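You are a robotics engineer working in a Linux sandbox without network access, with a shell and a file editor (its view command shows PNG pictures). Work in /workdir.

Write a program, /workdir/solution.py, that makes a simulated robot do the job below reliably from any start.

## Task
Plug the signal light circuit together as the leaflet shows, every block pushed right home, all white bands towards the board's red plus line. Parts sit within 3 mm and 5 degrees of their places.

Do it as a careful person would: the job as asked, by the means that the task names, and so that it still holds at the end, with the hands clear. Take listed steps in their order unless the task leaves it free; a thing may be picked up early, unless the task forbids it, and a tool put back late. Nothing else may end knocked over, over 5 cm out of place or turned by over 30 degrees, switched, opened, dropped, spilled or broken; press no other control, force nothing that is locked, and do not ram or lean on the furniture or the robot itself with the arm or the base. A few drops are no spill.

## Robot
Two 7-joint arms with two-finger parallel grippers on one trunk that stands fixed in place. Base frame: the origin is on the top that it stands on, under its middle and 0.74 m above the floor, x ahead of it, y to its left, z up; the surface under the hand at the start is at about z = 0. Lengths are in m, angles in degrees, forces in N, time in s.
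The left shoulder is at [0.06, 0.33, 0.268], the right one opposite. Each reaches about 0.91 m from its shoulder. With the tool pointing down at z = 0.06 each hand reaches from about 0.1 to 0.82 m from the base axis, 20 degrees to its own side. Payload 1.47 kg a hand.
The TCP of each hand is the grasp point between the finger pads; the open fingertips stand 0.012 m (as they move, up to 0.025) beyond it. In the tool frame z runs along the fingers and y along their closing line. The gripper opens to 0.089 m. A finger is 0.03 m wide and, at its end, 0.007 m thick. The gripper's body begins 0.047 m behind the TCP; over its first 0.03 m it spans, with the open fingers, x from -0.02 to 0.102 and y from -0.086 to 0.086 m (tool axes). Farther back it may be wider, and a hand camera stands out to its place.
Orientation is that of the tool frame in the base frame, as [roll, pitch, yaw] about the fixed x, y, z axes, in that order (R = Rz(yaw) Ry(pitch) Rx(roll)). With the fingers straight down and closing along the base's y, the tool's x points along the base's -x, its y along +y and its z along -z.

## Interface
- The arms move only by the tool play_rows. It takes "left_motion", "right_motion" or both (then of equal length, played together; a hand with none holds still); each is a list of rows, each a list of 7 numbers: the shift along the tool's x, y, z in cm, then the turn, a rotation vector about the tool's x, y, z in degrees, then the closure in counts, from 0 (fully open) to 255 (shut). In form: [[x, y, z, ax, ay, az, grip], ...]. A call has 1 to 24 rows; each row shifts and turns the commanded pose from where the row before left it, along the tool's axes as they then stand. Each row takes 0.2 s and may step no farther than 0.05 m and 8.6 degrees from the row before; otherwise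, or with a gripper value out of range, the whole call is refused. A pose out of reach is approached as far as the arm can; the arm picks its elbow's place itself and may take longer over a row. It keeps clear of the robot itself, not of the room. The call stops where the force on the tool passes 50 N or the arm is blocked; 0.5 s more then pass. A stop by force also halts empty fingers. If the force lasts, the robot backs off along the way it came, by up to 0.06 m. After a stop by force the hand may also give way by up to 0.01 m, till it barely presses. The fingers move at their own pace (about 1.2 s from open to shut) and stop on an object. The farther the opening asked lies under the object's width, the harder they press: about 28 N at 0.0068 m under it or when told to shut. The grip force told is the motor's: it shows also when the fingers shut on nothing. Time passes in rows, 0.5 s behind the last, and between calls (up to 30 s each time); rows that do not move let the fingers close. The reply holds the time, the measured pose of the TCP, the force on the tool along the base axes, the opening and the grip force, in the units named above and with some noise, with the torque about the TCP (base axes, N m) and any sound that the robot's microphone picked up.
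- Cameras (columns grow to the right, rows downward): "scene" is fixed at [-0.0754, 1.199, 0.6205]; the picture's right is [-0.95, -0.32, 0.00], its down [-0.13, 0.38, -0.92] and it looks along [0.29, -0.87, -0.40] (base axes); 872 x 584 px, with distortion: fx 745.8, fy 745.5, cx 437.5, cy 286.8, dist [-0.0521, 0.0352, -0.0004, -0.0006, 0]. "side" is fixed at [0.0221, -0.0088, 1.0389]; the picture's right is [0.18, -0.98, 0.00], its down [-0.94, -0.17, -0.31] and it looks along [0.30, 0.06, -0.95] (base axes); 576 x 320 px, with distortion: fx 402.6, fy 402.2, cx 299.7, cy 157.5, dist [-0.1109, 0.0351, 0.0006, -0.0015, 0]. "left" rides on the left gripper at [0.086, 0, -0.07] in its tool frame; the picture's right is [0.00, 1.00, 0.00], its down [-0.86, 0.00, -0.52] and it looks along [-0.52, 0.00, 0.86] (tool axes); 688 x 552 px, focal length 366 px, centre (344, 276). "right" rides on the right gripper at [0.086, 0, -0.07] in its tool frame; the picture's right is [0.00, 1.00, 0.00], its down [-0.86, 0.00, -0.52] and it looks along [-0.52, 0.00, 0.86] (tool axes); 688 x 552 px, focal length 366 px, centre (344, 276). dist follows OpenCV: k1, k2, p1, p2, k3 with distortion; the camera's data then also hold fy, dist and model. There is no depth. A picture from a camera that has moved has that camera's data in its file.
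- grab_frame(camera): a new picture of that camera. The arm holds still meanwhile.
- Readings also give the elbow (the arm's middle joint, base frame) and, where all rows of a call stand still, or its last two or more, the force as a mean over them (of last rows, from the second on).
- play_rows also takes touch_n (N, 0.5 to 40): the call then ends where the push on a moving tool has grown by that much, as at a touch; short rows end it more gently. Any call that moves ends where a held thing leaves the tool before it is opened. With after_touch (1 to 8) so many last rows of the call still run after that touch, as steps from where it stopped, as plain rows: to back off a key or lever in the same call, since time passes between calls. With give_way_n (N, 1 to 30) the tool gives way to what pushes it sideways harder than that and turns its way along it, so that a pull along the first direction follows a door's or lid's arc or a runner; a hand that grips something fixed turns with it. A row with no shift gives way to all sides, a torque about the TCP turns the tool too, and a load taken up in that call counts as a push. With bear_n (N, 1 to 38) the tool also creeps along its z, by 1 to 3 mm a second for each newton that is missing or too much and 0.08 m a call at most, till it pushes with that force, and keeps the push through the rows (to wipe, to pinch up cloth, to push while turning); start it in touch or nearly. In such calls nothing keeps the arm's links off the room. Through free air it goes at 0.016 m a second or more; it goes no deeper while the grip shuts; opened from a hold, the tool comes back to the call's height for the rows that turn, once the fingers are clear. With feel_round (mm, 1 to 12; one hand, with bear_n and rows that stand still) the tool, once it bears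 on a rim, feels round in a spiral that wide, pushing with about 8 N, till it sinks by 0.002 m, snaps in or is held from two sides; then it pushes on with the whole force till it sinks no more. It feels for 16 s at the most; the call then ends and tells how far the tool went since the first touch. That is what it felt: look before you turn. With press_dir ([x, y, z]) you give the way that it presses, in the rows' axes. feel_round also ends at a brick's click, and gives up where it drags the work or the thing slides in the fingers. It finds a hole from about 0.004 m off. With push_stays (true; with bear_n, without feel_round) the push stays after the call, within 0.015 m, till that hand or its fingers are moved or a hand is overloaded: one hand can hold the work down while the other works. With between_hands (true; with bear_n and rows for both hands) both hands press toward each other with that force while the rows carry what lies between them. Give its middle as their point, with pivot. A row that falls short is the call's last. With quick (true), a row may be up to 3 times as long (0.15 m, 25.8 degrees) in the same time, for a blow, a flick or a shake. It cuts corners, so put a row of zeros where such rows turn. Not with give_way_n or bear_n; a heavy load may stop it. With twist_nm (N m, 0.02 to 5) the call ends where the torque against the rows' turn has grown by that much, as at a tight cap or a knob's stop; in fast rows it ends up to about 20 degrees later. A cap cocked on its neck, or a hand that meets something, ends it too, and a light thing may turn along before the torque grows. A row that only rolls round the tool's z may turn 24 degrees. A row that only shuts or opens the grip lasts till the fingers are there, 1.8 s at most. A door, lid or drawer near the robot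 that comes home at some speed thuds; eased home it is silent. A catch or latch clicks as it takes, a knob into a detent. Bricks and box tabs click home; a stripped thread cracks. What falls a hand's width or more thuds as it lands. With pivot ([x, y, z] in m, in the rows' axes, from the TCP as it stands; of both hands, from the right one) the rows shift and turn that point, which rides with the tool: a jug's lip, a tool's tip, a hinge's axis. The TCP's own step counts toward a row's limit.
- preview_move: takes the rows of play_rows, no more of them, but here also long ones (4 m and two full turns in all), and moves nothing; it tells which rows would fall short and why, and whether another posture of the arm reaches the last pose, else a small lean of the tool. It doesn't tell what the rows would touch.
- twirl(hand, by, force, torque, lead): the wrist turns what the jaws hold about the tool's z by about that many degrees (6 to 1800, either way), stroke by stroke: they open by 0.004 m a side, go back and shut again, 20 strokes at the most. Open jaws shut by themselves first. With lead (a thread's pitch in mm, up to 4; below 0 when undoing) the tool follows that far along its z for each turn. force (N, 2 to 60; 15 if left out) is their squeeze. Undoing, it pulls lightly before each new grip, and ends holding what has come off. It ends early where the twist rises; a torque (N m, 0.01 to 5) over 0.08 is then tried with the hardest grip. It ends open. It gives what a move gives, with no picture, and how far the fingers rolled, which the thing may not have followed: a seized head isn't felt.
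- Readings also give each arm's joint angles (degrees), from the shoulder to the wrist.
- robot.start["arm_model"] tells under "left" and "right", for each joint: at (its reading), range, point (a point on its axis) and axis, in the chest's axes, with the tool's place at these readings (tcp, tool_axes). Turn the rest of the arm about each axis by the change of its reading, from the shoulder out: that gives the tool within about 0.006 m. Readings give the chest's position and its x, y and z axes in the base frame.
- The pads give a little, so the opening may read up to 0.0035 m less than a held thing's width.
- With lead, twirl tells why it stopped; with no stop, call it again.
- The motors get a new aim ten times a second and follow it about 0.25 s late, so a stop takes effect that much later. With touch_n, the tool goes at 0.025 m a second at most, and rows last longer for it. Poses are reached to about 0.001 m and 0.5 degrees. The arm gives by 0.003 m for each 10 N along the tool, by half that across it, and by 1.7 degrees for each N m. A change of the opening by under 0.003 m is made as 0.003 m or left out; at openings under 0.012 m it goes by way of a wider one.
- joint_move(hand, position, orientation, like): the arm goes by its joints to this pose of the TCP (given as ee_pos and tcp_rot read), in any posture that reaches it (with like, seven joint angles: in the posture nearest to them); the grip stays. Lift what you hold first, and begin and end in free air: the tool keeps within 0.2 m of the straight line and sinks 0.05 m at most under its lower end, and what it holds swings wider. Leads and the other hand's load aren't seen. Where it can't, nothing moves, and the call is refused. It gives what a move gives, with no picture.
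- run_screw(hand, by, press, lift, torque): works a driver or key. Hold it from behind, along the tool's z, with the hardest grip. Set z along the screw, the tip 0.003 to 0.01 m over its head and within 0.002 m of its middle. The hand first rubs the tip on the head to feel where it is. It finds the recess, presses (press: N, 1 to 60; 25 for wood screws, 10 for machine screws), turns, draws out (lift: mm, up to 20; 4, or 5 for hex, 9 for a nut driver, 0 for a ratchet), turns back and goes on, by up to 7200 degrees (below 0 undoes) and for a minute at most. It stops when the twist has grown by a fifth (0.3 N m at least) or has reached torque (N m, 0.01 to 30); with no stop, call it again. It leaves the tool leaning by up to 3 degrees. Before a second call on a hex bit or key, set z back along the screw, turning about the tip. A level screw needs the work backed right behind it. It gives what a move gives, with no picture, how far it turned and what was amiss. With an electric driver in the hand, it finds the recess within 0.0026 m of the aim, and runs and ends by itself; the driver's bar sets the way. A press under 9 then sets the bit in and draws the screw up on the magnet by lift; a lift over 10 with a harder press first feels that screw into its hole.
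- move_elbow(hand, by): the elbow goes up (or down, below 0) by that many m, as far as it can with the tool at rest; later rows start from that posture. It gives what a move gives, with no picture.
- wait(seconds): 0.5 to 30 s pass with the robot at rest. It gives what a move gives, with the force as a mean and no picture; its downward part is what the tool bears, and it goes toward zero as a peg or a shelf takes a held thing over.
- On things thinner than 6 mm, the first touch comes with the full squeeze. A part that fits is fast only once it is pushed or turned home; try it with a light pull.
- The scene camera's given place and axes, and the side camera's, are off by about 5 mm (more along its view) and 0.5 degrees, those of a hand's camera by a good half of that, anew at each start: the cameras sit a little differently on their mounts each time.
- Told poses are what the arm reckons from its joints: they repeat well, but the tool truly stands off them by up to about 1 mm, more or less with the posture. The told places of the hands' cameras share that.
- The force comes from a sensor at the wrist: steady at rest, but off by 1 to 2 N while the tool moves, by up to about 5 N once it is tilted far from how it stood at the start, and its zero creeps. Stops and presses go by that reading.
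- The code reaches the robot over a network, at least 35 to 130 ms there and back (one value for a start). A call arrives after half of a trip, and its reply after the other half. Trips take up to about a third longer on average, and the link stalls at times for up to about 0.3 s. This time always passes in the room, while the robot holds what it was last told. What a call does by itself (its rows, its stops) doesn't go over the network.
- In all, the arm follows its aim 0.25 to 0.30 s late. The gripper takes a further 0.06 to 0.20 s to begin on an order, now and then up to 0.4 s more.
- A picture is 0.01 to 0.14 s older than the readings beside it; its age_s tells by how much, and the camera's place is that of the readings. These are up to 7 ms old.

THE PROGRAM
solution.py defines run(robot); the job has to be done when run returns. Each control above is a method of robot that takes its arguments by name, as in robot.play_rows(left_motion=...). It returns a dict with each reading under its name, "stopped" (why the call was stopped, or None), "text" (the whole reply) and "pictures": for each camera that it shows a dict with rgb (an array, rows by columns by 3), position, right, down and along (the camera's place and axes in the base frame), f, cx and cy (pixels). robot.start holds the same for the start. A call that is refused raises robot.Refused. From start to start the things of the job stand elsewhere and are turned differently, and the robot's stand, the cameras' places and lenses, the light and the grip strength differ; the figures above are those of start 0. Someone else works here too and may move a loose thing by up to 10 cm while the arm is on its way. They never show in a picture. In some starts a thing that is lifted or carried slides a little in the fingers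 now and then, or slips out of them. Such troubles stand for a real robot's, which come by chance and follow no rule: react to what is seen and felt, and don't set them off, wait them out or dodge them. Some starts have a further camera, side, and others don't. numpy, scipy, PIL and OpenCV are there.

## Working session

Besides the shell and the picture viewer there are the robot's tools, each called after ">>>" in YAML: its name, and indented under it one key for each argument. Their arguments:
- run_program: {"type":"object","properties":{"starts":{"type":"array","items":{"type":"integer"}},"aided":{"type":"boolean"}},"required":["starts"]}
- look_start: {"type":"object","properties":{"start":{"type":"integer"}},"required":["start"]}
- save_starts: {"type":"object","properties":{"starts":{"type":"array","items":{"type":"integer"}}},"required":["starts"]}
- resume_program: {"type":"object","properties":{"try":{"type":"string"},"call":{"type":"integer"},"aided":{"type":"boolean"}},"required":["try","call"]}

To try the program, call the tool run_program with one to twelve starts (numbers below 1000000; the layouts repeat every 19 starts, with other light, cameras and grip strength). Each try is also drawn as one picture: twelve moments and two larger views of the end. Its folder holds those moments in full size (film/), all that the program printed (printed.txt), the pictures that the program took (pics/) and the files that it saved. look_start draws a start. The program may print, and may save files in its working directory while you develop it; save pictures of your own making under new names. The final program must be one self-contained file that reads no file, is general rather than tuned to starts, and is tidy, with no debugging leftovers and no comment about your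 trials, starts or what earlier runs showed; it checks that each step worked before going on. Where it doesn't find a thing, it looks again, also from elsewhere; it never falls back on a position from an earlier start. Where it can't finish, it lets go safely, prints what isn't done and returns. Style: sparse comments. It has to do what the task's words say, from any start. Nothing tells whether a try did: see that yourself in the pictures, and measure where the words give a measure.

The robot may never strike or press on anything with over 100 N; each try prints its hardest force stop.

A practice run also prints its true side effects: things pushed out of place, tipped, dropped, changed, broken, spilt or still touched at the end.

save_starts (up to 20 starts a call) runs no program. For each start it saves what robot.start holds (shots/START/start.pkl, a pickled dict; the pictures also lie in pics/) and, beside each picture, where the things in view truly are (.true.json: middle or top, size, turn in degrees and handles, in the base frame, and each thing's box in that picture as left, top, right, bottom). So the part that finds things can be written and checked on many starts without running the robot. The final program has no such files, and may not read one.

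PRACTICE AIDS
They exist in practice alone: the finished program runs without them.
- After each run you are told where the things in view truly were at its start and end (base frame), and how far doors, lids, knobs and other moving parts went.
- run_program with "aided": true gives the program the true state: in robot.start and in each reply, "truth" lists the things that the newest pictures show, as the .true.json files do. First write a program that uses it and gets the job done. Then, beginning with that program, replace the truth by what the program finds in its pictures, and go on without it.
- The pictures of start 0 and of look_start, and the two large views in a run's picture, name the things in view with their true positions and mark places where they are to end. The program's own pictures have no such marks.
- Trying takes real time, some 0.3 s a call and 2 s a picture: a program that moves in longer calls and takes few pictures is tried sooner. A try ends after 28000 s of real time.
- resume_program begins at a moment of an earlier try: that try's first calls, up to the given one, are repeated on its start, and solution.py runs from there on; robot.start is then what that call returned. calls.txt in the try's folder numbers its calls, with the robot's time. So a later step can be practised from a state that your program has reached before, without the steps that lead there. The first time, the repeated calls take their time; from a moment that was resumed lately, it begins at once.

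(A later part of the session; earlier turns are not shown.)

```bash
cd /workdir && ls && wc -l src/*.py && cat src/00_base.py src/10_arm.py
```

```text
dev
pics
runs
shots
solution.py
src
start0
  101 src/00_base.py
  218 src/10_arm.py
  203 src/20_motion.py
  155 src/30_shapes.py
  200 src/35_view.py
  278 src/40_world.py
  160 src/50_grips.py
 1315 total
"""Plugs the signal light circuit together.

Blocks that stand in a rack are taken from above. Blocks that lie on their side are
taken by their ends and passed to the other hand, which then holds them upright.
"""
import itertools
import math
from collections import namedtuple

import cv2
import numpy as np
from scipy.optimize import least_squares
from scipy.spatial.transform import Rotation

HANDS = ("left", "right")
OTHER = {"left": "right", "right": "left"}
SIDE = {"left": 1.0, "right": -1.0}
MM = 0.001


# ---------------------------------------------------------------- poses

def unit(v):
    v = np.asarray(v, float)
    return v / np.linalg.norm(v, axis=-1, keepdims=True)


def pose(position=(0, 0, 0), axes=None):
    T = np.eye(4)
    T[:3, 3] = position
    if axes is not None:
        T[:3, :3] = axes
    return T


def shift(x=0.0, y=0.0, z=0.0):
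    return pose((x, y, z))


def turn(axis, degrees):
    return pose(axes=Rotation.from_euler(axis, degrees, degrees=True).as_matrix())


def flat_pose(x, y, z, yaw):
    return shift(x, y, z) @ turn("z", yaw)


def twist(v):
    """Poses from rows of a shift (m) and a rotation vector (rad)."""
    v = np.asarray(v, float)
    T = np.zeros(v.shape[:-1] + (4, 4))
    T[..., :3, :3] = Rotation.from_rotvec(v[..., 3:]).as_matrix()
    T[..., :3, 3] = v[..., :3]
    T[..., 3, 3] = 1
    return T


def inverse(T):
    return np.linalg.inv(T)


def apply(T, points):
    return points @ np.swapaxes(T[..., :3, :3], -1, -2) + T[..., None, :3, 3]


def rotvec(R):
    return Rotation.from_matrix(R).as_rotvec()


def gap(A, B):
    """Distance (m) and angle (degrees) between two poses."""
    angle = np.linalg.norm(rotvec(A[:3, :3].T @ B[:3, :3]))
    return np.linalg.norm(A[:3, 3] - B[:3, 3]), math.degrees(angle)


def grid(*axes):
    return np.stack(np.meshgrid(*axes, indexing="ij"), -1).reshape(-1, len(axes))


class Box:
    def __init__(self, frame, low, high):
        low, high = np.asarray(low, float), np.asarray(high, float)
        self.frame = frame @ pose((low + high) / 2)
        self.half = (high - low) / 2

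    def distance(self, points):
        d = np.abs((points - self.frame[:3, 3]) @ self.frame[:3, :3]) - self.half
        return np.linalg.norm(np.maximum(d, 0), axis=-1) + np.minimum(d.max(-1), 0)

    def moved(self, T):
        return Box(T @ self.frame, -self.half, self.half)

    def corners(self):
        return apply(self.frame, grid(*[(-h, h) for h in self.half]))

    def skin(self, step):
        points = grid(*[np.linspace(-h, h, max(2, int(2 * h / step) + 2)) for h in self.half])
        return apply(self.frame, points[(np.abs(points) > self.half - 1e-9).any(1)])


TOOL_DOWN = pose(axes=np.diag([-1.0, 1.0, -1.0]))


# ---------------------------------------------------------------- the arms

FULL_WIDTH = 0.088
CAMERA_MOUNT = pose((0.086, 0, -0.07), Rotation.from_matrix(
    [[0, -0.8557, -0.5175], [1, 0, 0], [0, -0.5175, 0.8557]]).as_matrix())

# Walls and shelf, each as near as the robot may stand to them.
ROOM = [Box(pose(), (-1, -1, -0.1), (1, 1, 0)),
        Box(pose(), (0.63, -1, 0), (1, 1, 1)),
        Box(pose(), (-1, -1, 0), (1, -0.60, 1)),
        Box(pose(), (0.34, -1, 0.605), (1, 1, 1))]
STAND = [Box(pose(), (-0.05, -0.05, 0), (0.05, 0.05, 0.05)),
         Box(pose(), (-0.12, -0.035, 0.05), (0.088, 0.035, 0.112)),
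         Box(shift(z=0.1) @ turn("y", -15), (-0.02, -0.02, 0), (0.02, 0.02, 0.8))]
FEET = [Box(flat_pose(0.06, side * 0.33, 0, yaw), (-r, -0.42 * r, 0), (r, 0.42 * r, high))
        for side in (-1, 1) for yaw in (0, 45, 90, 135) for r, high in ((0.064, 0.012), (0.047, 0.2))]


class Trouble(Exception):
    """A step did not work and has to be planned afresh."""


def tip_depth(width):
    """How far the fingertips stand beyond the TCP; the fingers swing on 55 mm links."""
    return math.sqrt(0.055 ** 2 - (width / 2 - 0.009) ** 2) - 0.030


def gripper_boxes(width):
    w, tip = width / 2, tip_depth(width)
    boxes = []
    for half_turn in (0, 180):
        F = turn("z", half_turn)
        boxes += [Box(F, (-0.0155, w, tip - 0.041), (0.0155, w + 0.007, tip)),
                  Box(F, (-0.009, w, tip - 0.045), (0.009, w + 0.0115, tip - 0.007)),
                  Box(F, (-0.016, w + 0.003, tip - 0.075), (0.016, w + 0.021, tip - 0.035)),
                  Box(F, (-0.008, w, tip - 0.075), (0.008, w + 0.033, tip - 0.045)),
                  Box(F, (-0.008, w, tip - 0.100), (0.008, 0.057 + 0.7 * w, tip - 0.060))]
    return boxes + [Box(pose(), (-0.029, -0.055, -0.09), (0.029, 0.055, -0.045)),
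                    Box(pose(), (-0.037, -0.052, -0.16), (0.037, 0.052, -0.09)),
                    Box(pose(), (-0.059, -0.017, -0.12), (-0.03, 0.017, -0.08)),
                    Box(pose(), (0.03, -0.006, -0.125), (0.09, 0.006, -0.085)),
                    Box(pose(), (0.08, -0.013, -0.098), (0.113, 0.013, -0.064))]


def gripper_balls(width):
    w, tip = width / 2, tip_depth(width)
    balls = [(0.097, 0, -0.081, 0.020), (0.062, 0, -0.105, 0.016), (-0.043, 0, -0.1, 0.027),
             (0, 0, -0.165, 0.050)]
    for s in (-1, 1):
        balls += [(s * 0.008, t * (w + 0.005), tip - z, 0.010) for t in (-1, 1) for z in (0.008, 0.026)]
        balls += [(0, s * (w + 0.012), tip - 0.045, 0.017), (0, s * (0.043 + 0.7 * w), tip - 0.075, 0.017),
                  (0, s * 0.027, -0.072, 0.033), (0, s * 0.018, -0.122, 0.040)]
    return np.array(balls)


class Arm:
    """Kinematics, bulk and present state of one arm."""

    def __init__(self, name, start):
        model, chest = start["arm_model"][name], np.array(start["chest position"])
        self.name = name
        self.zero = np.radians(model["at"])
        self.limits = np.radians(model["range"])
        self.points, self.axes = np.array(model["point"]) + chest, unit(model["axis"])
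        self.home = pose(np.array(model["tcp"]) + chest,
                         Rotation.from_matrix(np.array(model["tool_axes"]).T).as_matrix())
        self.skew = np.cross(np.eye(3), self.axes[:, None])
        self.links, self.balls = self.bulk()
        self.camera_error, self.gains = pose(), np.ones(3)
        self.closure = 0
        self.block = self.grip = self.hold = None
        self.read(start)
        self.aim = self.pose
        camera = start["pictures"][name]
        axes = Rotation.from_matrix(np.array([camera[key] for key in ("right", "down", "along")]).T).as_matrix()
        self.mount = inverse(self.pose) @ pose(camera["position"], axes)

    def read(self, reply):
        def get(key):
            return np.array(reply[f"{self.name}_{key}"], float)
        self.pose = pose(get("ee_pos"), Rotation.from_euler("xyz", get("tcp_rot"), degrees=True).as_matrix())
        self.q = np.radians(get("joint angles"))
        self.force = get("contact_force")
        self.width = float(get("gripper_width"))

    @property
    def load(self):
        """Balls in the tool's frame that cover the block in the hand."""
        return None if self.block is None else self.block.balls(self.hold)

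    def bulk(self):
        """Balls that cover the links, placed as the arm stands at the start."""
        shoulder, elbow, wrist, flange = self.points[[1, 3, 4, 6]]
        a2, a4, a6 = self.axes[[1, 3, 5]] * SIDE[self.name] * np.array([[-1], [1], [1]])
        up, along = unit(self.points[2] - shoulder), self.home[:3, 2]
        fore = self.axes[4] * np.sign(self.axes[4] @ (wrist - elbow))
        knee, knuckle = wrist - fore * ((wrist - elbow) @ fore), flange - 0.097 * along
        rows = [(0, shoulder - (0, 0, h), 0.048) for h in (0.23, 0.19, 0.15, 0.11, 0.07)]
        rows += [(1, shoulder, 0.050), (1, shoulder + 0.05 * a2, 0.046)]
        rows += [(2, shoulder + a * a2 + b * up, 0.047)
                 for a, b in ((0.095, 0), (0.095, 0.06), (0.09, 0.12), (0.04, 0.125), (0, 0.135), (0, 0.19))]
        rows += [(3, (elbow + shoulder + 0.19 * up) / 2, 0.046), (3, elbow, 0.050)]
        rows += [(4, elbow + 0.07 * a4, 0.048)]
        rows += [(4, knee + a * a4 + b * fore, 0.047) for a, b in ((0.07, 0.03), (0.04, 0.08), (0, 0.12), (0, 0.17))]
        rows += [(5, wrist + a * a6 - b * fore, 0.041) for a, b in ((0.025, 0.115), (0.05, 0.06), (0.05, 0), (0, 0))]
        rows += [(6, (wrist + knuckle) / 2, 0.043), (6, knuckle, 0.043), (6, knuckle + 0.045 * along, 0.042)]
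        return np.array([r[0] for r in rows]), np.array([[*r[1], r[2]] for r in rows])

    def frames(self, Q):
        angle = (Q - self.zero)[..., None, None]
        joint = np.tile(np.eye(4), Q.shape + (1, 1))
        joint[..., :3, :3] += np.sin(angle) * self.skew + (1 - np.cos(angle)) * (self.skew @ self.skew)
        joint[..., :3, 3] = self.points - np.einsum("njab,jb->nja", joint[..., :3, :3], self.points)
        frames = np.tile(np.eye(4), (len(Q), 8, 1, 1))
        for j in range(7):
            frames[:, j + 1] = frames[:, j] @ joint[:, j]
        return frames

    def tool(self, Q):
        return self.frames(Q)[:, 7] @ self.home

    def solve(self, goal, seeds, steps=40):
        """Joint angles near the seeds that reach the goal, and which of them do."""
        Q, margin = seeds.copy(), np.radians([8, 8, 8, 3, 8, 8, 7])
        low, high = self.limits[:, 0] + margin, self.limits[:, 1] - margin
        free = np.ones(Q.shape)
        for _ in range(steps):
            F = self.frames(Q)
            T = F[:, 7] @ self.home
            error = np.hstack([goal[..., :3, 3] - T[:, :3, 3],
                               0.3 * rotvec(goal[..., :3, :3] @ T[:, :3, :3].transpose(0, 2, 1))])
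            done = np.abs(error).max(1) < 1e-4
            if done.all():
                break
            axes = np.einsum("njab,jb->nja", F[:, :7, :3, :3], self.axes)
            points = np.einsum("njab,jb->nja", F[:, :7, :3, :3], self.points) + F[:, :7, :3, 3]
            J = np.concatenate([np.cross(axes, T[:, None, :3, 3] - points), 0.3 * axes], 2)
            Jf = J * free[..., None]
            step = (Jf @ np.linalg.solve(J.transpose(0, 2, 1) @ Jf + 2e-4 * np.eye(6), error[..., None]))[..., 0]
            Q += step * np.minimum(1, 0.4 / (np.abs(step).max(1, keepdims=True) + 1e-9))
            free = np.where((Q < low) | (Q > high), 0.02, 1.0)
            Q = np.clip(Q, low, high)
        return Q, done

    def within(self, Q):
        return np.clip(Q, self.limits[:, 0] + 0.15, self.limits[:, 1] - 0.15)

    def leg(self, q):
        """As much of the straight joint move to q as keeps the tool near a straight line."""
        t = np.linspace(0, 1, 15)[:, None]
        for share in (1, 0.6, 0.45, 0.3):
            end = q if share == 1 else self.q + share * (q - self.q)
            tips = self.tool(self.q + t * (end - self.q))[:, :3, 3]
            bow = np.linalg.norm(tips - tips[0] - t * (tips[-1] - tips[0]), axis=1).max()
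            if bow < 0.15 and tips[:, 2].min() > min(tips[0, 2], tips[-1, 2]) - 0.035:
                break
        return end

    def seeds(self, goal):
        wrist = goal[:3, 3] - 0.25 * goal[:3, 2] - self.points[0]
        heading = math.atan2(wrist[1], wrist[0]) * self.axes[0, 2]
        rows = [(heading - swing, 0.0, swing, 2.3, roll, bend, spin)
                for swing in (0, -0.45, 0.45, -0.9, 0.9)
                for roll, bend in ((0, 1.0), (1.2, 0.9), (-1.2, 0.9))
                for spin in (-2.2, 0, 2.2)]
        return np.vstack([rows, self.q])

    def strain(self, Q):
        """How far postures are from an easy one, with the elbow up and every joint well inside its range."""
        room = np.minimum(Q - self.limits[:, 0], self.limits[:, 1] - Q)
        return (0.5 * Q[:, 2] ** 2 + 0.15 * Q[:, 4] ** 2 + 0.2 * Q[:, 1] ** 2
                + 3 * (np.maximum(0, 0.4 - room) ** 2).sum(1) + 4 * np.maximum(0, 0.45 - Q[:, 5]) ** 2)

    def body(self, Q, width=None, load=None):
        """Centres (per posture) and radii of all balls, and the link that each belongs to."""
        F = self.frames(Q)
        hand = gripper_balls(self.width if width is None else width)
        if load is not None:
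            hand = np.vstack([hand, load])
        arm = apply(F[:, self.links], self.balls[:, None, :3])[:, :, 0]
        return (np.concatenate([arm, apply(F[:, 7] @ self.home, hand[:, :3])], 1),
                np.r_[self.balls[:, 3], hand[:, 3]], np.r_[self.links, np.full(len(hand), 7)])

    def clearance(self, Q, boxes, other=None, width=None, load=None, fingers=True):
        """The least gap of each posture to the boxes, to the other arm's balls and to the arm itself."""
        centres, radii, links = self.body(Q, width, load)
        moving = (links >= 2) & (fingers | (radii > 0.018))
        c, r = centres[:, moving], radii[moving]
        least = np.min([(box.distance(c) - r).min(1) for box in boxes], 0)
        if other is not None:
            least = np.minimum(least, ball_gap(c, r, other[0], other[1]))
        for outer, inner in ((links >= 5, links <= 2), (links == 7, links == 4)):
            own = ball_gap(centres[:, outer], radii[outer], centres[:, inner], radii[inner])
            least = np.minimum(least, own)
        return least


def box_gaps(tools, parts, boxes):
    """For each tool pose, the gap from each of the tool's parts to the nearest box, by separating axes."""
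    halves, sizes = np.array([box.half for box in boxes])[:, None], np.array([part.half for part in parts])
    relative = inverse(np.array([box.frame for box in boxes])) @ tools[:, None]
    R, centres = relative[..., :3, :3], apply(relative, np.array([part.frame[:3, 3] for part in parts]))
    theirs = np.abs(centres) - halves - sizes @ np.abs(R).swapaxes(-1, -2)
    ours = np.abs(centres @ R) - sizes - halves @ np.abs(R)
    return np.maximum(theirs, ours).max(-1).min(1)


def gripper_gap(tools, width, boxes):
    """The gripper's least gap to the boxes, with a further margin round all but the fingers."""
    margins = np.array([0, 0, 2, 2, 2] * 2 + [5] * 5) * MM
    return (box_gaps(tools, gripper_boxes(width), boxes) - margins).min(1)


def ball_gap(a, ra, b, rb):
    square = (a ** 2).sum(-1)[:, :, None] + (b ** 2).sum(-1)[:, None] - 2 * a @ b.transpose(0, 2, 1)
    return (np.sqrt(np.maximum(square, 0)) - ra[:, None] - rb).min((1, 2))
```

```bash
cd /workdir && cat src/20_motion.py src/30_shapes.py
```

```text
# ---------------------------------------------------------------- moving

FOLDED = np.array([0, -0.6, 0, 2.45, 0, 1.25, 0])
# Hands travel above all that may stand on the table, wherever it has got to.
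CLUTTER = Box(pose(), (-1, -1, 0), (1, 1, 0.074))
TRAVEL_HEIGHT = 0.098
Way = namedtuple("Way", "cost poses postures")


class Mover:
    """Moves the arms clear of the room, of each other and of the boxes that obstacles() gives."""

    def __init__(self, robot, obstacles):
        self.robot, self.obstacles = robot, obstacles
        self.arms = {name: Arm(name, robot.start) for name in HANDS}
        self.random = np.random.default_rng(0)
        self.text = ""

    def other(self, arm):
        return self.arms[OTHER[arm.name]]

    def note(self, reply):
        self.text = reply["text"]
        for arm in self.arms.values():
            arm.read(reply)
        return reply["stopped"]

    def rest(self):
        self.note(self.robot.wait(seconds=0.5))

    def play(self, arm, rows, **options):
        rows = [[float(v) for v in row] + [arm.closure] for row in rows]
        return self.note(self.robot.play_rows(**{arm.name + "_motion": rows}, **options))

    def set_width(self, arm, width):
        arm.closure = 255 if width <= 0 else int(np.clip(round((0.0893 - width) / 0.000352), 0, 255))
        self.play(arm, [np.zeros(6)])

    def slide(self, arm, goal, step=0.03, **options):
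        """Go straight to the goal. Returns whether the tool got there."""
        begin = arm.aim
        distance, angle = gap(begin, goal)
        count = max(1, math.ceil(distance / step), math.ceil(angle / 8))
        move, spin = (goal[:3, 3] - begin[:3, 3]) / count, rotvec(begin[:3, :3].T @ goal[:3, :3]) / count
        rows = [np.r_[100 * move @ begin[:3, :3] @ Rotation.from_rotvec(spin * k).as_matrix(), np.degrees(spin)]
                for k in range(count)]
        stopped = None
        while rows and not stopped:
            stopped, rows = self.play(arm, rows[:24], **options), rows[24:]
        if stopped and "row's line" in stopped and distance > 0:
            way = unit(move)
            arm.aim = pose(begin[:3, 3] + way * ((arm.pose[:3, 3] - begin[:3, 3]) @ way), goal[:3, :3])
        elif stopped or "short" in self.text:
            arm.aim = arm.pose
        else:
            arm.aim = goal
        return arm.aim is goal

    def must_slide(self, arm, goal, step=0.03, **options):
        if not self.slide(arm, goal, step, **options):
            raise Trouble(f"the {arm.name} hand did not get to its goal")

    def creep_to(self, arm, goal, **options):
        """Slide to the goal and take out what the arm then still misses it by."""
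        self.must_slide(arm, goal, **options)
        for _ in range(2):
            if gap(arm.pose, goal)[0] > 0.0005:
                self.must_slide(arm, pose(0.8 * (goal - arm.pose)[:3, 3]) @ arm.aim)

    def bulk_of(self, arm, q=None):
        return arm.body((arm.q if q is None else q)[None], load=arm.load)

    def foot_of(self, arm):
        return arm.balls[None, arm.links == 0, :3], arm.balls[arm.links == 0, 3]

    def boxes(self):
        return ROOM + STAND + self.obstacles()

    def postures(self, arm, goal, boxes, other=None, width=None, load=None, least=0.008):
        """Postures that reach the goal clear of everything, best first, with their costs."""
        Q, done = arm.solve(goal, arm.seeds(goal))
        Q = Q[done]
        if not len(Q):
            return Q, np.zeros(0)
        clear = arm.clearance(Q, boxes, other, width, load)
        cost = arm.strain(Q) + 30 * np.maximum(0, 0.035 - clear) + 0.03 * np.abs(Q - arm.q).max(1)
        order = [i for i in np.argsort(cost) if clear[i] > least]
        return Q[order], cost[order]

    def reach(self, arm, poses, width, load=None):
        """The cost and postures of the easiest way to slide through these poses, or None."""
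        boxes, foot = self.boxes(), self.foot_of(self.other(arm))
        Q, cost = self.postures(arm, poses[0], boxes, foot, width, load)
        chain, cost = [Q[:8]], cost[:8]
        for goal in poses[1:]:
            if np.isfinite(cost).any():
                Q, done = arm.solve(goal, chain[-1])
                done &= (arm.clearance(Q, boxes, foot, width, fingers=False) > 0.004) & (np.abs(Q - chain[-1]).max(1) < 0.7)
                chain, cost = chain + [Q], np.where(done, cost + 0.3 * arm.strain(Q), np.inf)
        if np.isfinite(cost).any():
            return Way(cost.min(), poses, [Q[cost.argmin()] for Q in chain])
        return None

    def route(self, arm, goal):
        """Postures between which straight joint moves are free, or None."""
        boxes, other = self.boxes() + [CLUTTER], self.bulk_of(self.other(arm))

        def clear(Q):
            return arm.clearance(Q, boxes, other, load=arm.load)

        def free(a, b):
            Q = np.linspace(a, b, int(np.abs(b - a).max() / 0.05) + 3)
            gaps = clear(Q)
            run = np.r_[0, np.cumsum(np.linalg.norm(np.diff(arm.tool(Q)[:, :3, 3], axis=0), axis=1))]
            need = np.minimum(0.018, np.minimum(gaps[0] + 0.1 * run, gaps[-1] + 0.1 * (run[-1] - run)) - 0.003)
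            return bool((gaps > need).all())

        if free(arm.q, goal):
            return [goal]
        ends = np.array([arm.q, goal])
        raised, done = arm.solve(shift(z=0.07) @ arm.tool(ends), ends)
        mix = self.random.random((150, 1))
        vias = ends[0] + mix * (ends[1] - ends[0])
        vias[:, 1:6] += self.random.random((150, 1)) * (FOLDED - vias)[:, 1:6]
        vias += self.random.normal(size=vias.shape) * np.linspace(0.05, 0.5, 150)[:, None]
        vias = np.vstack([raised[done], arm.within(vias)])
        vias = vias[clear(vias) > np.minimum(0.03, np.r_[clear(raised)[done] - MM, np.ones(150)])]
        length = np.linalg.norm(vias[:, None] - ends, axis=2).sum(1)
        first, last = [], []
        for via in vias[np.argsort(length)][:70]:
            out, back = free(arm.q, via), free(via, goal)
            if out and back:
                return [via, goal]
            first += [via] * out
            last += [via] * back
        pairs = sorted(itertools.product(first, last), key=lambda p: np.abs(p[0] - p[1]).sum())
        return next(([a, b, goal] for a, b in pairs[:100] if free(a, b)), None)

    def travel(self, arm, goal, q):
        """Go by the joints to a pose in free air. Returns whether there was a way."""
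        way = self.route(arm, q)
        for _ in range(10):
            if way is None:
                break
            end = arm.leg(way[0])
            arrived = end is q
            if not self.swing(arm, goal if arrived else arm.tool(end[None])[0], end):
                break
            if arrived:
                return True
            if np.abs(arm.q - end).max() > 0.06:
                way = self.route(arm, q)
            elif end is way[0]:
                way = way[1:]
        return False

    def swing(self, arm, goal, q):
        try:
            stopped = self.note(self.robot.joint_move(
                hand=arm.name, position=goal[:3, 3].tolist(), like=np.degrees(q).tolist(),
                orientation=Rotation.from_matrix(goal[:3, :3]).as_euler("xyz", degrees=True).tolist()))
        except self.robot.Refused:
            return False
        arm.aim = arm.pose if stopped else goal
        if stopped:
            raise Trouble(f"the {arm.name} arm was stopped on its way")
        return True

    def make_room(self, arm, Q, wanted=0.05):
        """Fold the other arm back, by as little as will do, out of the way of these postures."""
        other = self.other(arm)
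        centres, radii, links = arm.body(np.array(Q), load=arm.load)
        centres, radii = centres[:, links > 0].reshape(1, -1, 3), np.tile(radii[links > 0], len(Q))

        def room(P):
            theirs, sizes, parts = other.body(P, load=other.load)
            return ball_gap(theirs[:, parts > 1], sizes[parts > 1], centres, radii)

        if room(other.q[None])[0] > wanted:
            return
        rests = np.radians(self.random.uniform((-70, -75, -25, 75, -10, 45, 0), (45, -20, 25, 155, 10, 110, 0), (300, 7)))
        rests[:, 6] = other.q[6]
        rests = other.within(rests)
        rests = rests[other.clearance(rests, self.boxes() + [CLUTTER], self.bulk_of(arm), load=other.load) > 0.03]
        cost = np.linalg.norm(rests - other.q, axis=1) + 60 * np.maximum(0, wanted + 0.04 - room(rests))
        for q in rests[np.argsort(cost)[:4]]:
            if self.travel(other, other.tool(q[None])[0], q):
                return

    def visit(self, arm, goal, q=None, then=()):
        """Travel to the goal, with the other arm clear of it and of the postures that follow."""
        options = [] if q is None else [q]
        options += list(self.postures(arm, goal, self.boxes(), self.foot_of(self.other(arm)), load=arm.load)[0][:3])
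        for q in options:
            self.make_room(arm, [q, *then])
            if self.travel(arm, goal, q):
                return
            self.make_room(arm, np.linspace(arm.q, q, 5), 0.08)
            if self.travel(arm, goal, q):
                return
        raise Trouble(f"the {arm.name} arm found no way")


# ---------------------------------------------------------------- what the things look like

# Hue (degrees), saturation and value: each range fades out over the margin that follows it.
COLOURS = {"red": ((-15, 8, 6), (0.45, 1, 0.15), (45, 255, 20)),
           "orange": ((19, 34, 4), (0.60, 1, 0.10), (50, 255, 20)),
           "yellow": ((41, 60, 4), (0.62, 1, 0.10), (50, 255, 20)),
           "green": ((105, 160, 20), (0.35, 1, 0.15), (35, 255, 15)),
           "purple": ((265, 305, 15), (0.30, 1, 0.12), (35, 255, 15)),
           "sky": ((190, 216, 12), (0.22, 1, 0.14), (30, 255, 15)),
           "navy": ((205, 235, 12), (0.32, 1, 0.14), (35, 255, 15)),
           "beige": ((33, 52, 10), (0.22, 0.55, 0.10), (60, 255, 25)),
           "white": ((0, 360, 1), (0, 0.13, 0.09), (110, 255, 35)),
           "paper": ((0, 360, 1), (0, 0.22, 0.08), (70, 255, 25)),
           "black": ((0, 360, 1), (0, 0.22, 0.14), (0, 75, 25)),
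           "metal": ((0, 360, 1), (0, 0.18, 0.10), (70, 255, 30))}
CHANNEL = {name: k for k, name in enumerate(COLOURS)}
EDGE_WAYS = 8


class Shape:
    """Sample points on the faces and edges of a thing. A part is (colour, low, high, round axis), in mm."""

    def __init__(self, parts, step, mark=0):
        self.boxes = [Box(pose(), np.array(low) * MM, np.array(high) * MM) for _, low, high, _ in parts]
        self.cores = [np.array([b.frame[:3, 3] + s * b.half * (1 if axis is None else
                                                                np.where(np.arange(3) == axis, 1, 0.75))
                                for s in (-1, 1)]) for b, (*_, axis) in zip(self.boxes, parts)]
        rows = []
        for k, (box, (colour, *_, axis)) in enumerate(zip(self.boxes, parts)):
            pitch = min(step * MM, max(box.half.min(), 0.45 * step * MM))
            faces = self.box_faces(box.half, pitch) if axis is None else self.rod_faces(box.half, axis, pitch)
            groups = [(*face, CHANNEL[colour]) for face in faces]
            if axis is None:
                groups += [(*edge, -1) for edge in self.box_edges(box.half, 0.8 * step * MM)]
            rows += [np.c_[p + box.frame[:3, 3], np.broadcast_to(d, p.shape), np.tile((size, channel, k), (len(p), 1))]
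                     for p, d, size, channel in groups]
        rows = np.vstack(rows)
        inside = [((rows[:, :3] > low) & (rows[:, :3] < high)).all(1) for low, high in self.cores]
        rows = rows[~np.any(inside, 0)].astype(np.float32)
        self.points, self.ways, self.sizes = rows[:, :3], rows[:, 3:6], rows[:, 6]
        self.channel, self.part = rows[:, 7].astype(int), rows[:, 8].astype(int)
        self.edge = self.channel < 0
        self.mark, self.mark_colour = mark, parts[mark][0]
        self.middle = self.boxes[0].frame[:3, 3]
        self.mark_middle = self.boxes[mark].frame[:3, 3]
        corners = np.vstack([box.corners() for box in self.boxes])
        self.bounds, self.top = Box(pose(), corners.min(0), corners.max(0)), corners[:, 2].max()

    @staticmethod
    def cells(half, pitch):
        count = max(1, round(2 * half / pitch))
        return (np.arange(count) + 0.5) * 2 * half / count - half

    def box_faces(self, half, pitch):
        for axis, sign in itertools.product(range(3), (-1, 1)):
            points = grid(*[[sign * (h + 1e-4)] if a == axis else self.cells(h, pitch) for a, h in enumerate(half)])
            yield points, sign * np.eye(3)[axis], 4e6 * half.prod() / half[axis] / len(points)

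    def box_edges(self, half, pitch):
        for axis in range(3):
            along = self.cells(half[axis], pitch)
            points = grid(*[along if a == axis else [-h - 1e-4, h + 1e-4] for a, h in enumerate(half)])
            yield points, np.eye(3)[axis], min(2.5, half.min() / MM / 2) * 2 * half[axis] / MM / len(along)

    def rod_faces(self, half, axis, pitch):
        radius, along = half[axis - 1], self.cells(half[axis], pitch)
        count = max(6, round(2 * math.pi * radius / pitch))
        for angle in np.arange(count) * 2 * math.pi / count:
            normal = np.roll([0, math.cos(angle), math.sin(angle)], axis)
            area = 4e6 * math.pi * radius * half[axis] / count / len(along)
            yield radius * normal + np.outer(along, np.eye(3)[axis]), normal, area
        for points, normal, area in self.box_faces(half, pitch):
            if normal[axis]:
                yield points[np.linalg.norm(np.delete(points, axis, 1), axis=1) < radius], normal, area


def block_parts(kind):
    """The parts of a block and the one to look for; z = 0 under the body, the band towards +y."""
    colour, *_ = kind.split()
    paint = {"resistor": "beige", "link": "purple", "fuse": "white", "battery": "orange"}.get(
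        kind, "black" if "button" in kind else colour)
    height = 18 if kind == "battery" else 22
    parts = [(paint, (-10.5, -18, 0), (10.5, 18, height), None)]
    if kind == "battery":
        parts += [(paint, (-8.8, -16.3, 18), (8.8, 10.2, 64), None)]
    elif kind == "resistor":
        parts += [("sky", (-3.3, -9, 22.2), (3.3, 9, 28.8), 1)]
    elif kind == "fuse":
        parts += [("metal", (-3, -11.5, 22), (3, 11.5, 29), None)]
    elif kind == "link":
        parts += [("metal", (-1.6, -11, 26.8), (1.6, 11, 30), None)]
    elif "button" in kind:
        parts += [(colour, (-6.5, -6.5, 25), (6.5, 6.5, 29), 2), ("metal", (-8, -8, 22), (8, 8, 25), 2)]
    else:
        parts += [(colour, (-5, -5, 22), (5, 5, 35.7), 2)]
    if banded(kind):
        parts += [("white", (-10.7, 10.5, 0.36 * height), (10.7, 18.2, height + 0.2), None)]
    parts += [("metal", (-1.7, y - 1.7, -15), (1.7, y + 1.7, 0), None) for y in (-9.5, 9.5)]
    return parts, int(kind in ("resistor", "battery") or "button" in kind)


def banded(kind):
    return kind == "battery" or "light" in kind


# The leaflet's steps: which block goes where on the board, whose y points to the red line.
COLUMNS, ROWS = (-0.096, -0.026, 0.035, 0.096), (0.052, 0.0, -0.052)
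CIRCUIT = [(kind, x, y)
           for x, colour in zip(COLUMNS[1:], ("green", "red", "yellow"))
           for kind, y in zip((colour + " light", "resistor", colour + " button"), ROWS)]
CIRCUIT += [(kind, COLUMNS[0], y) for kind, y in zip(("link", "fuse", "battery"), ROWS)]
KINDS = [kind for kind, _, _ in CIRCUIT]
BLOCKS = {kind: Shape(parts, 3.0, mark) for kind in KINDS for parts, mark in [block_parts(kind)]}

BOARD_TOP, RACK_TOP = 0.028, 0.022
RACK_SLOTS = grid((-0.032, 0.032), (-0.058, 0, 0.058))
# The frames of the board and the racks lie on their tops.
FIXTURES = {"board": Shape([("white", (-135, -100, -28), (135, 100, 0), None)], 7),
            "black": Shape([("black", (-64, -92, -22), (64, 92, 0), None)], 5),
            "navy": Shape([("navy", (-64, -92, -22), (64, 92, 0), None)], 5)}
PRINT_STEP = 0.0004
LANDMARKS = np.vstack([grid(COLUMNS, [y + d for y in ROWS for d in (-0.0095, 0.0095)]),
                       grid(COLUMNS, (-0.0798, 0.0798)), [(-0.118, 0.0798)]])


def print_darkness(x, y):
    """How dark the board's print is at these places on it."""
    def bar(cx, cy, wide, high):
        return np.maximum(np.abs(x - cx) - wide / 2, np.abs(y - cy) - high / 2)

    def ink(distance):
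        return np.clip(0.5 - distance / 0.0006, 0, 1)

    layers = [ink(bar(0, s * 0.0798, 0.193, 0.0023)) * 0.75 for s in (-1, 1)]
    layers += [ink(bar(-0.118, *size)) * 0.75
               for size in ((0.0798, 0.02, 0.004), (0.0798, 0.004, 0.02), (-0.0798, 0.02, 0.004))]
    for cx in COLUMNS:
        layers += [ink(bar(cx, s * cy, 0.0015, high)) * 0.8
                   for s in (-1, 1) for cy, high in ((0.0705, 0.018), (0.026, 0.033))]
        for cy in ROWS:
            layers += [ink(np.abs(bar(cx, cy, 0.0235, 0.0385)) - 0.0003) * 0.5]
            layers += [ink(np.hypot(x - cx, y - cy - d) - 0.0025) for d in (-0.0095, 0.0095)]
    return np.max(layers, 0).astype(np.float32)


def patch(centre, reach, step):
    """A square raster of points (x, y, 0) round the centre, y by rows."""
    side = np.arange(-round(reach / step), round(reach / step) + 1) * step
    x, y = np.meshgrid(centre[0] + side, centre[1] + side)
    return np.stack([x, y, 0 * x], -1)


PRINTS = [print_darkness(*patch(mark, 0.0068, PRINT_STEP)[..., :2].transpose(2, 0, 1)) for mark in LANDMARKS]
```

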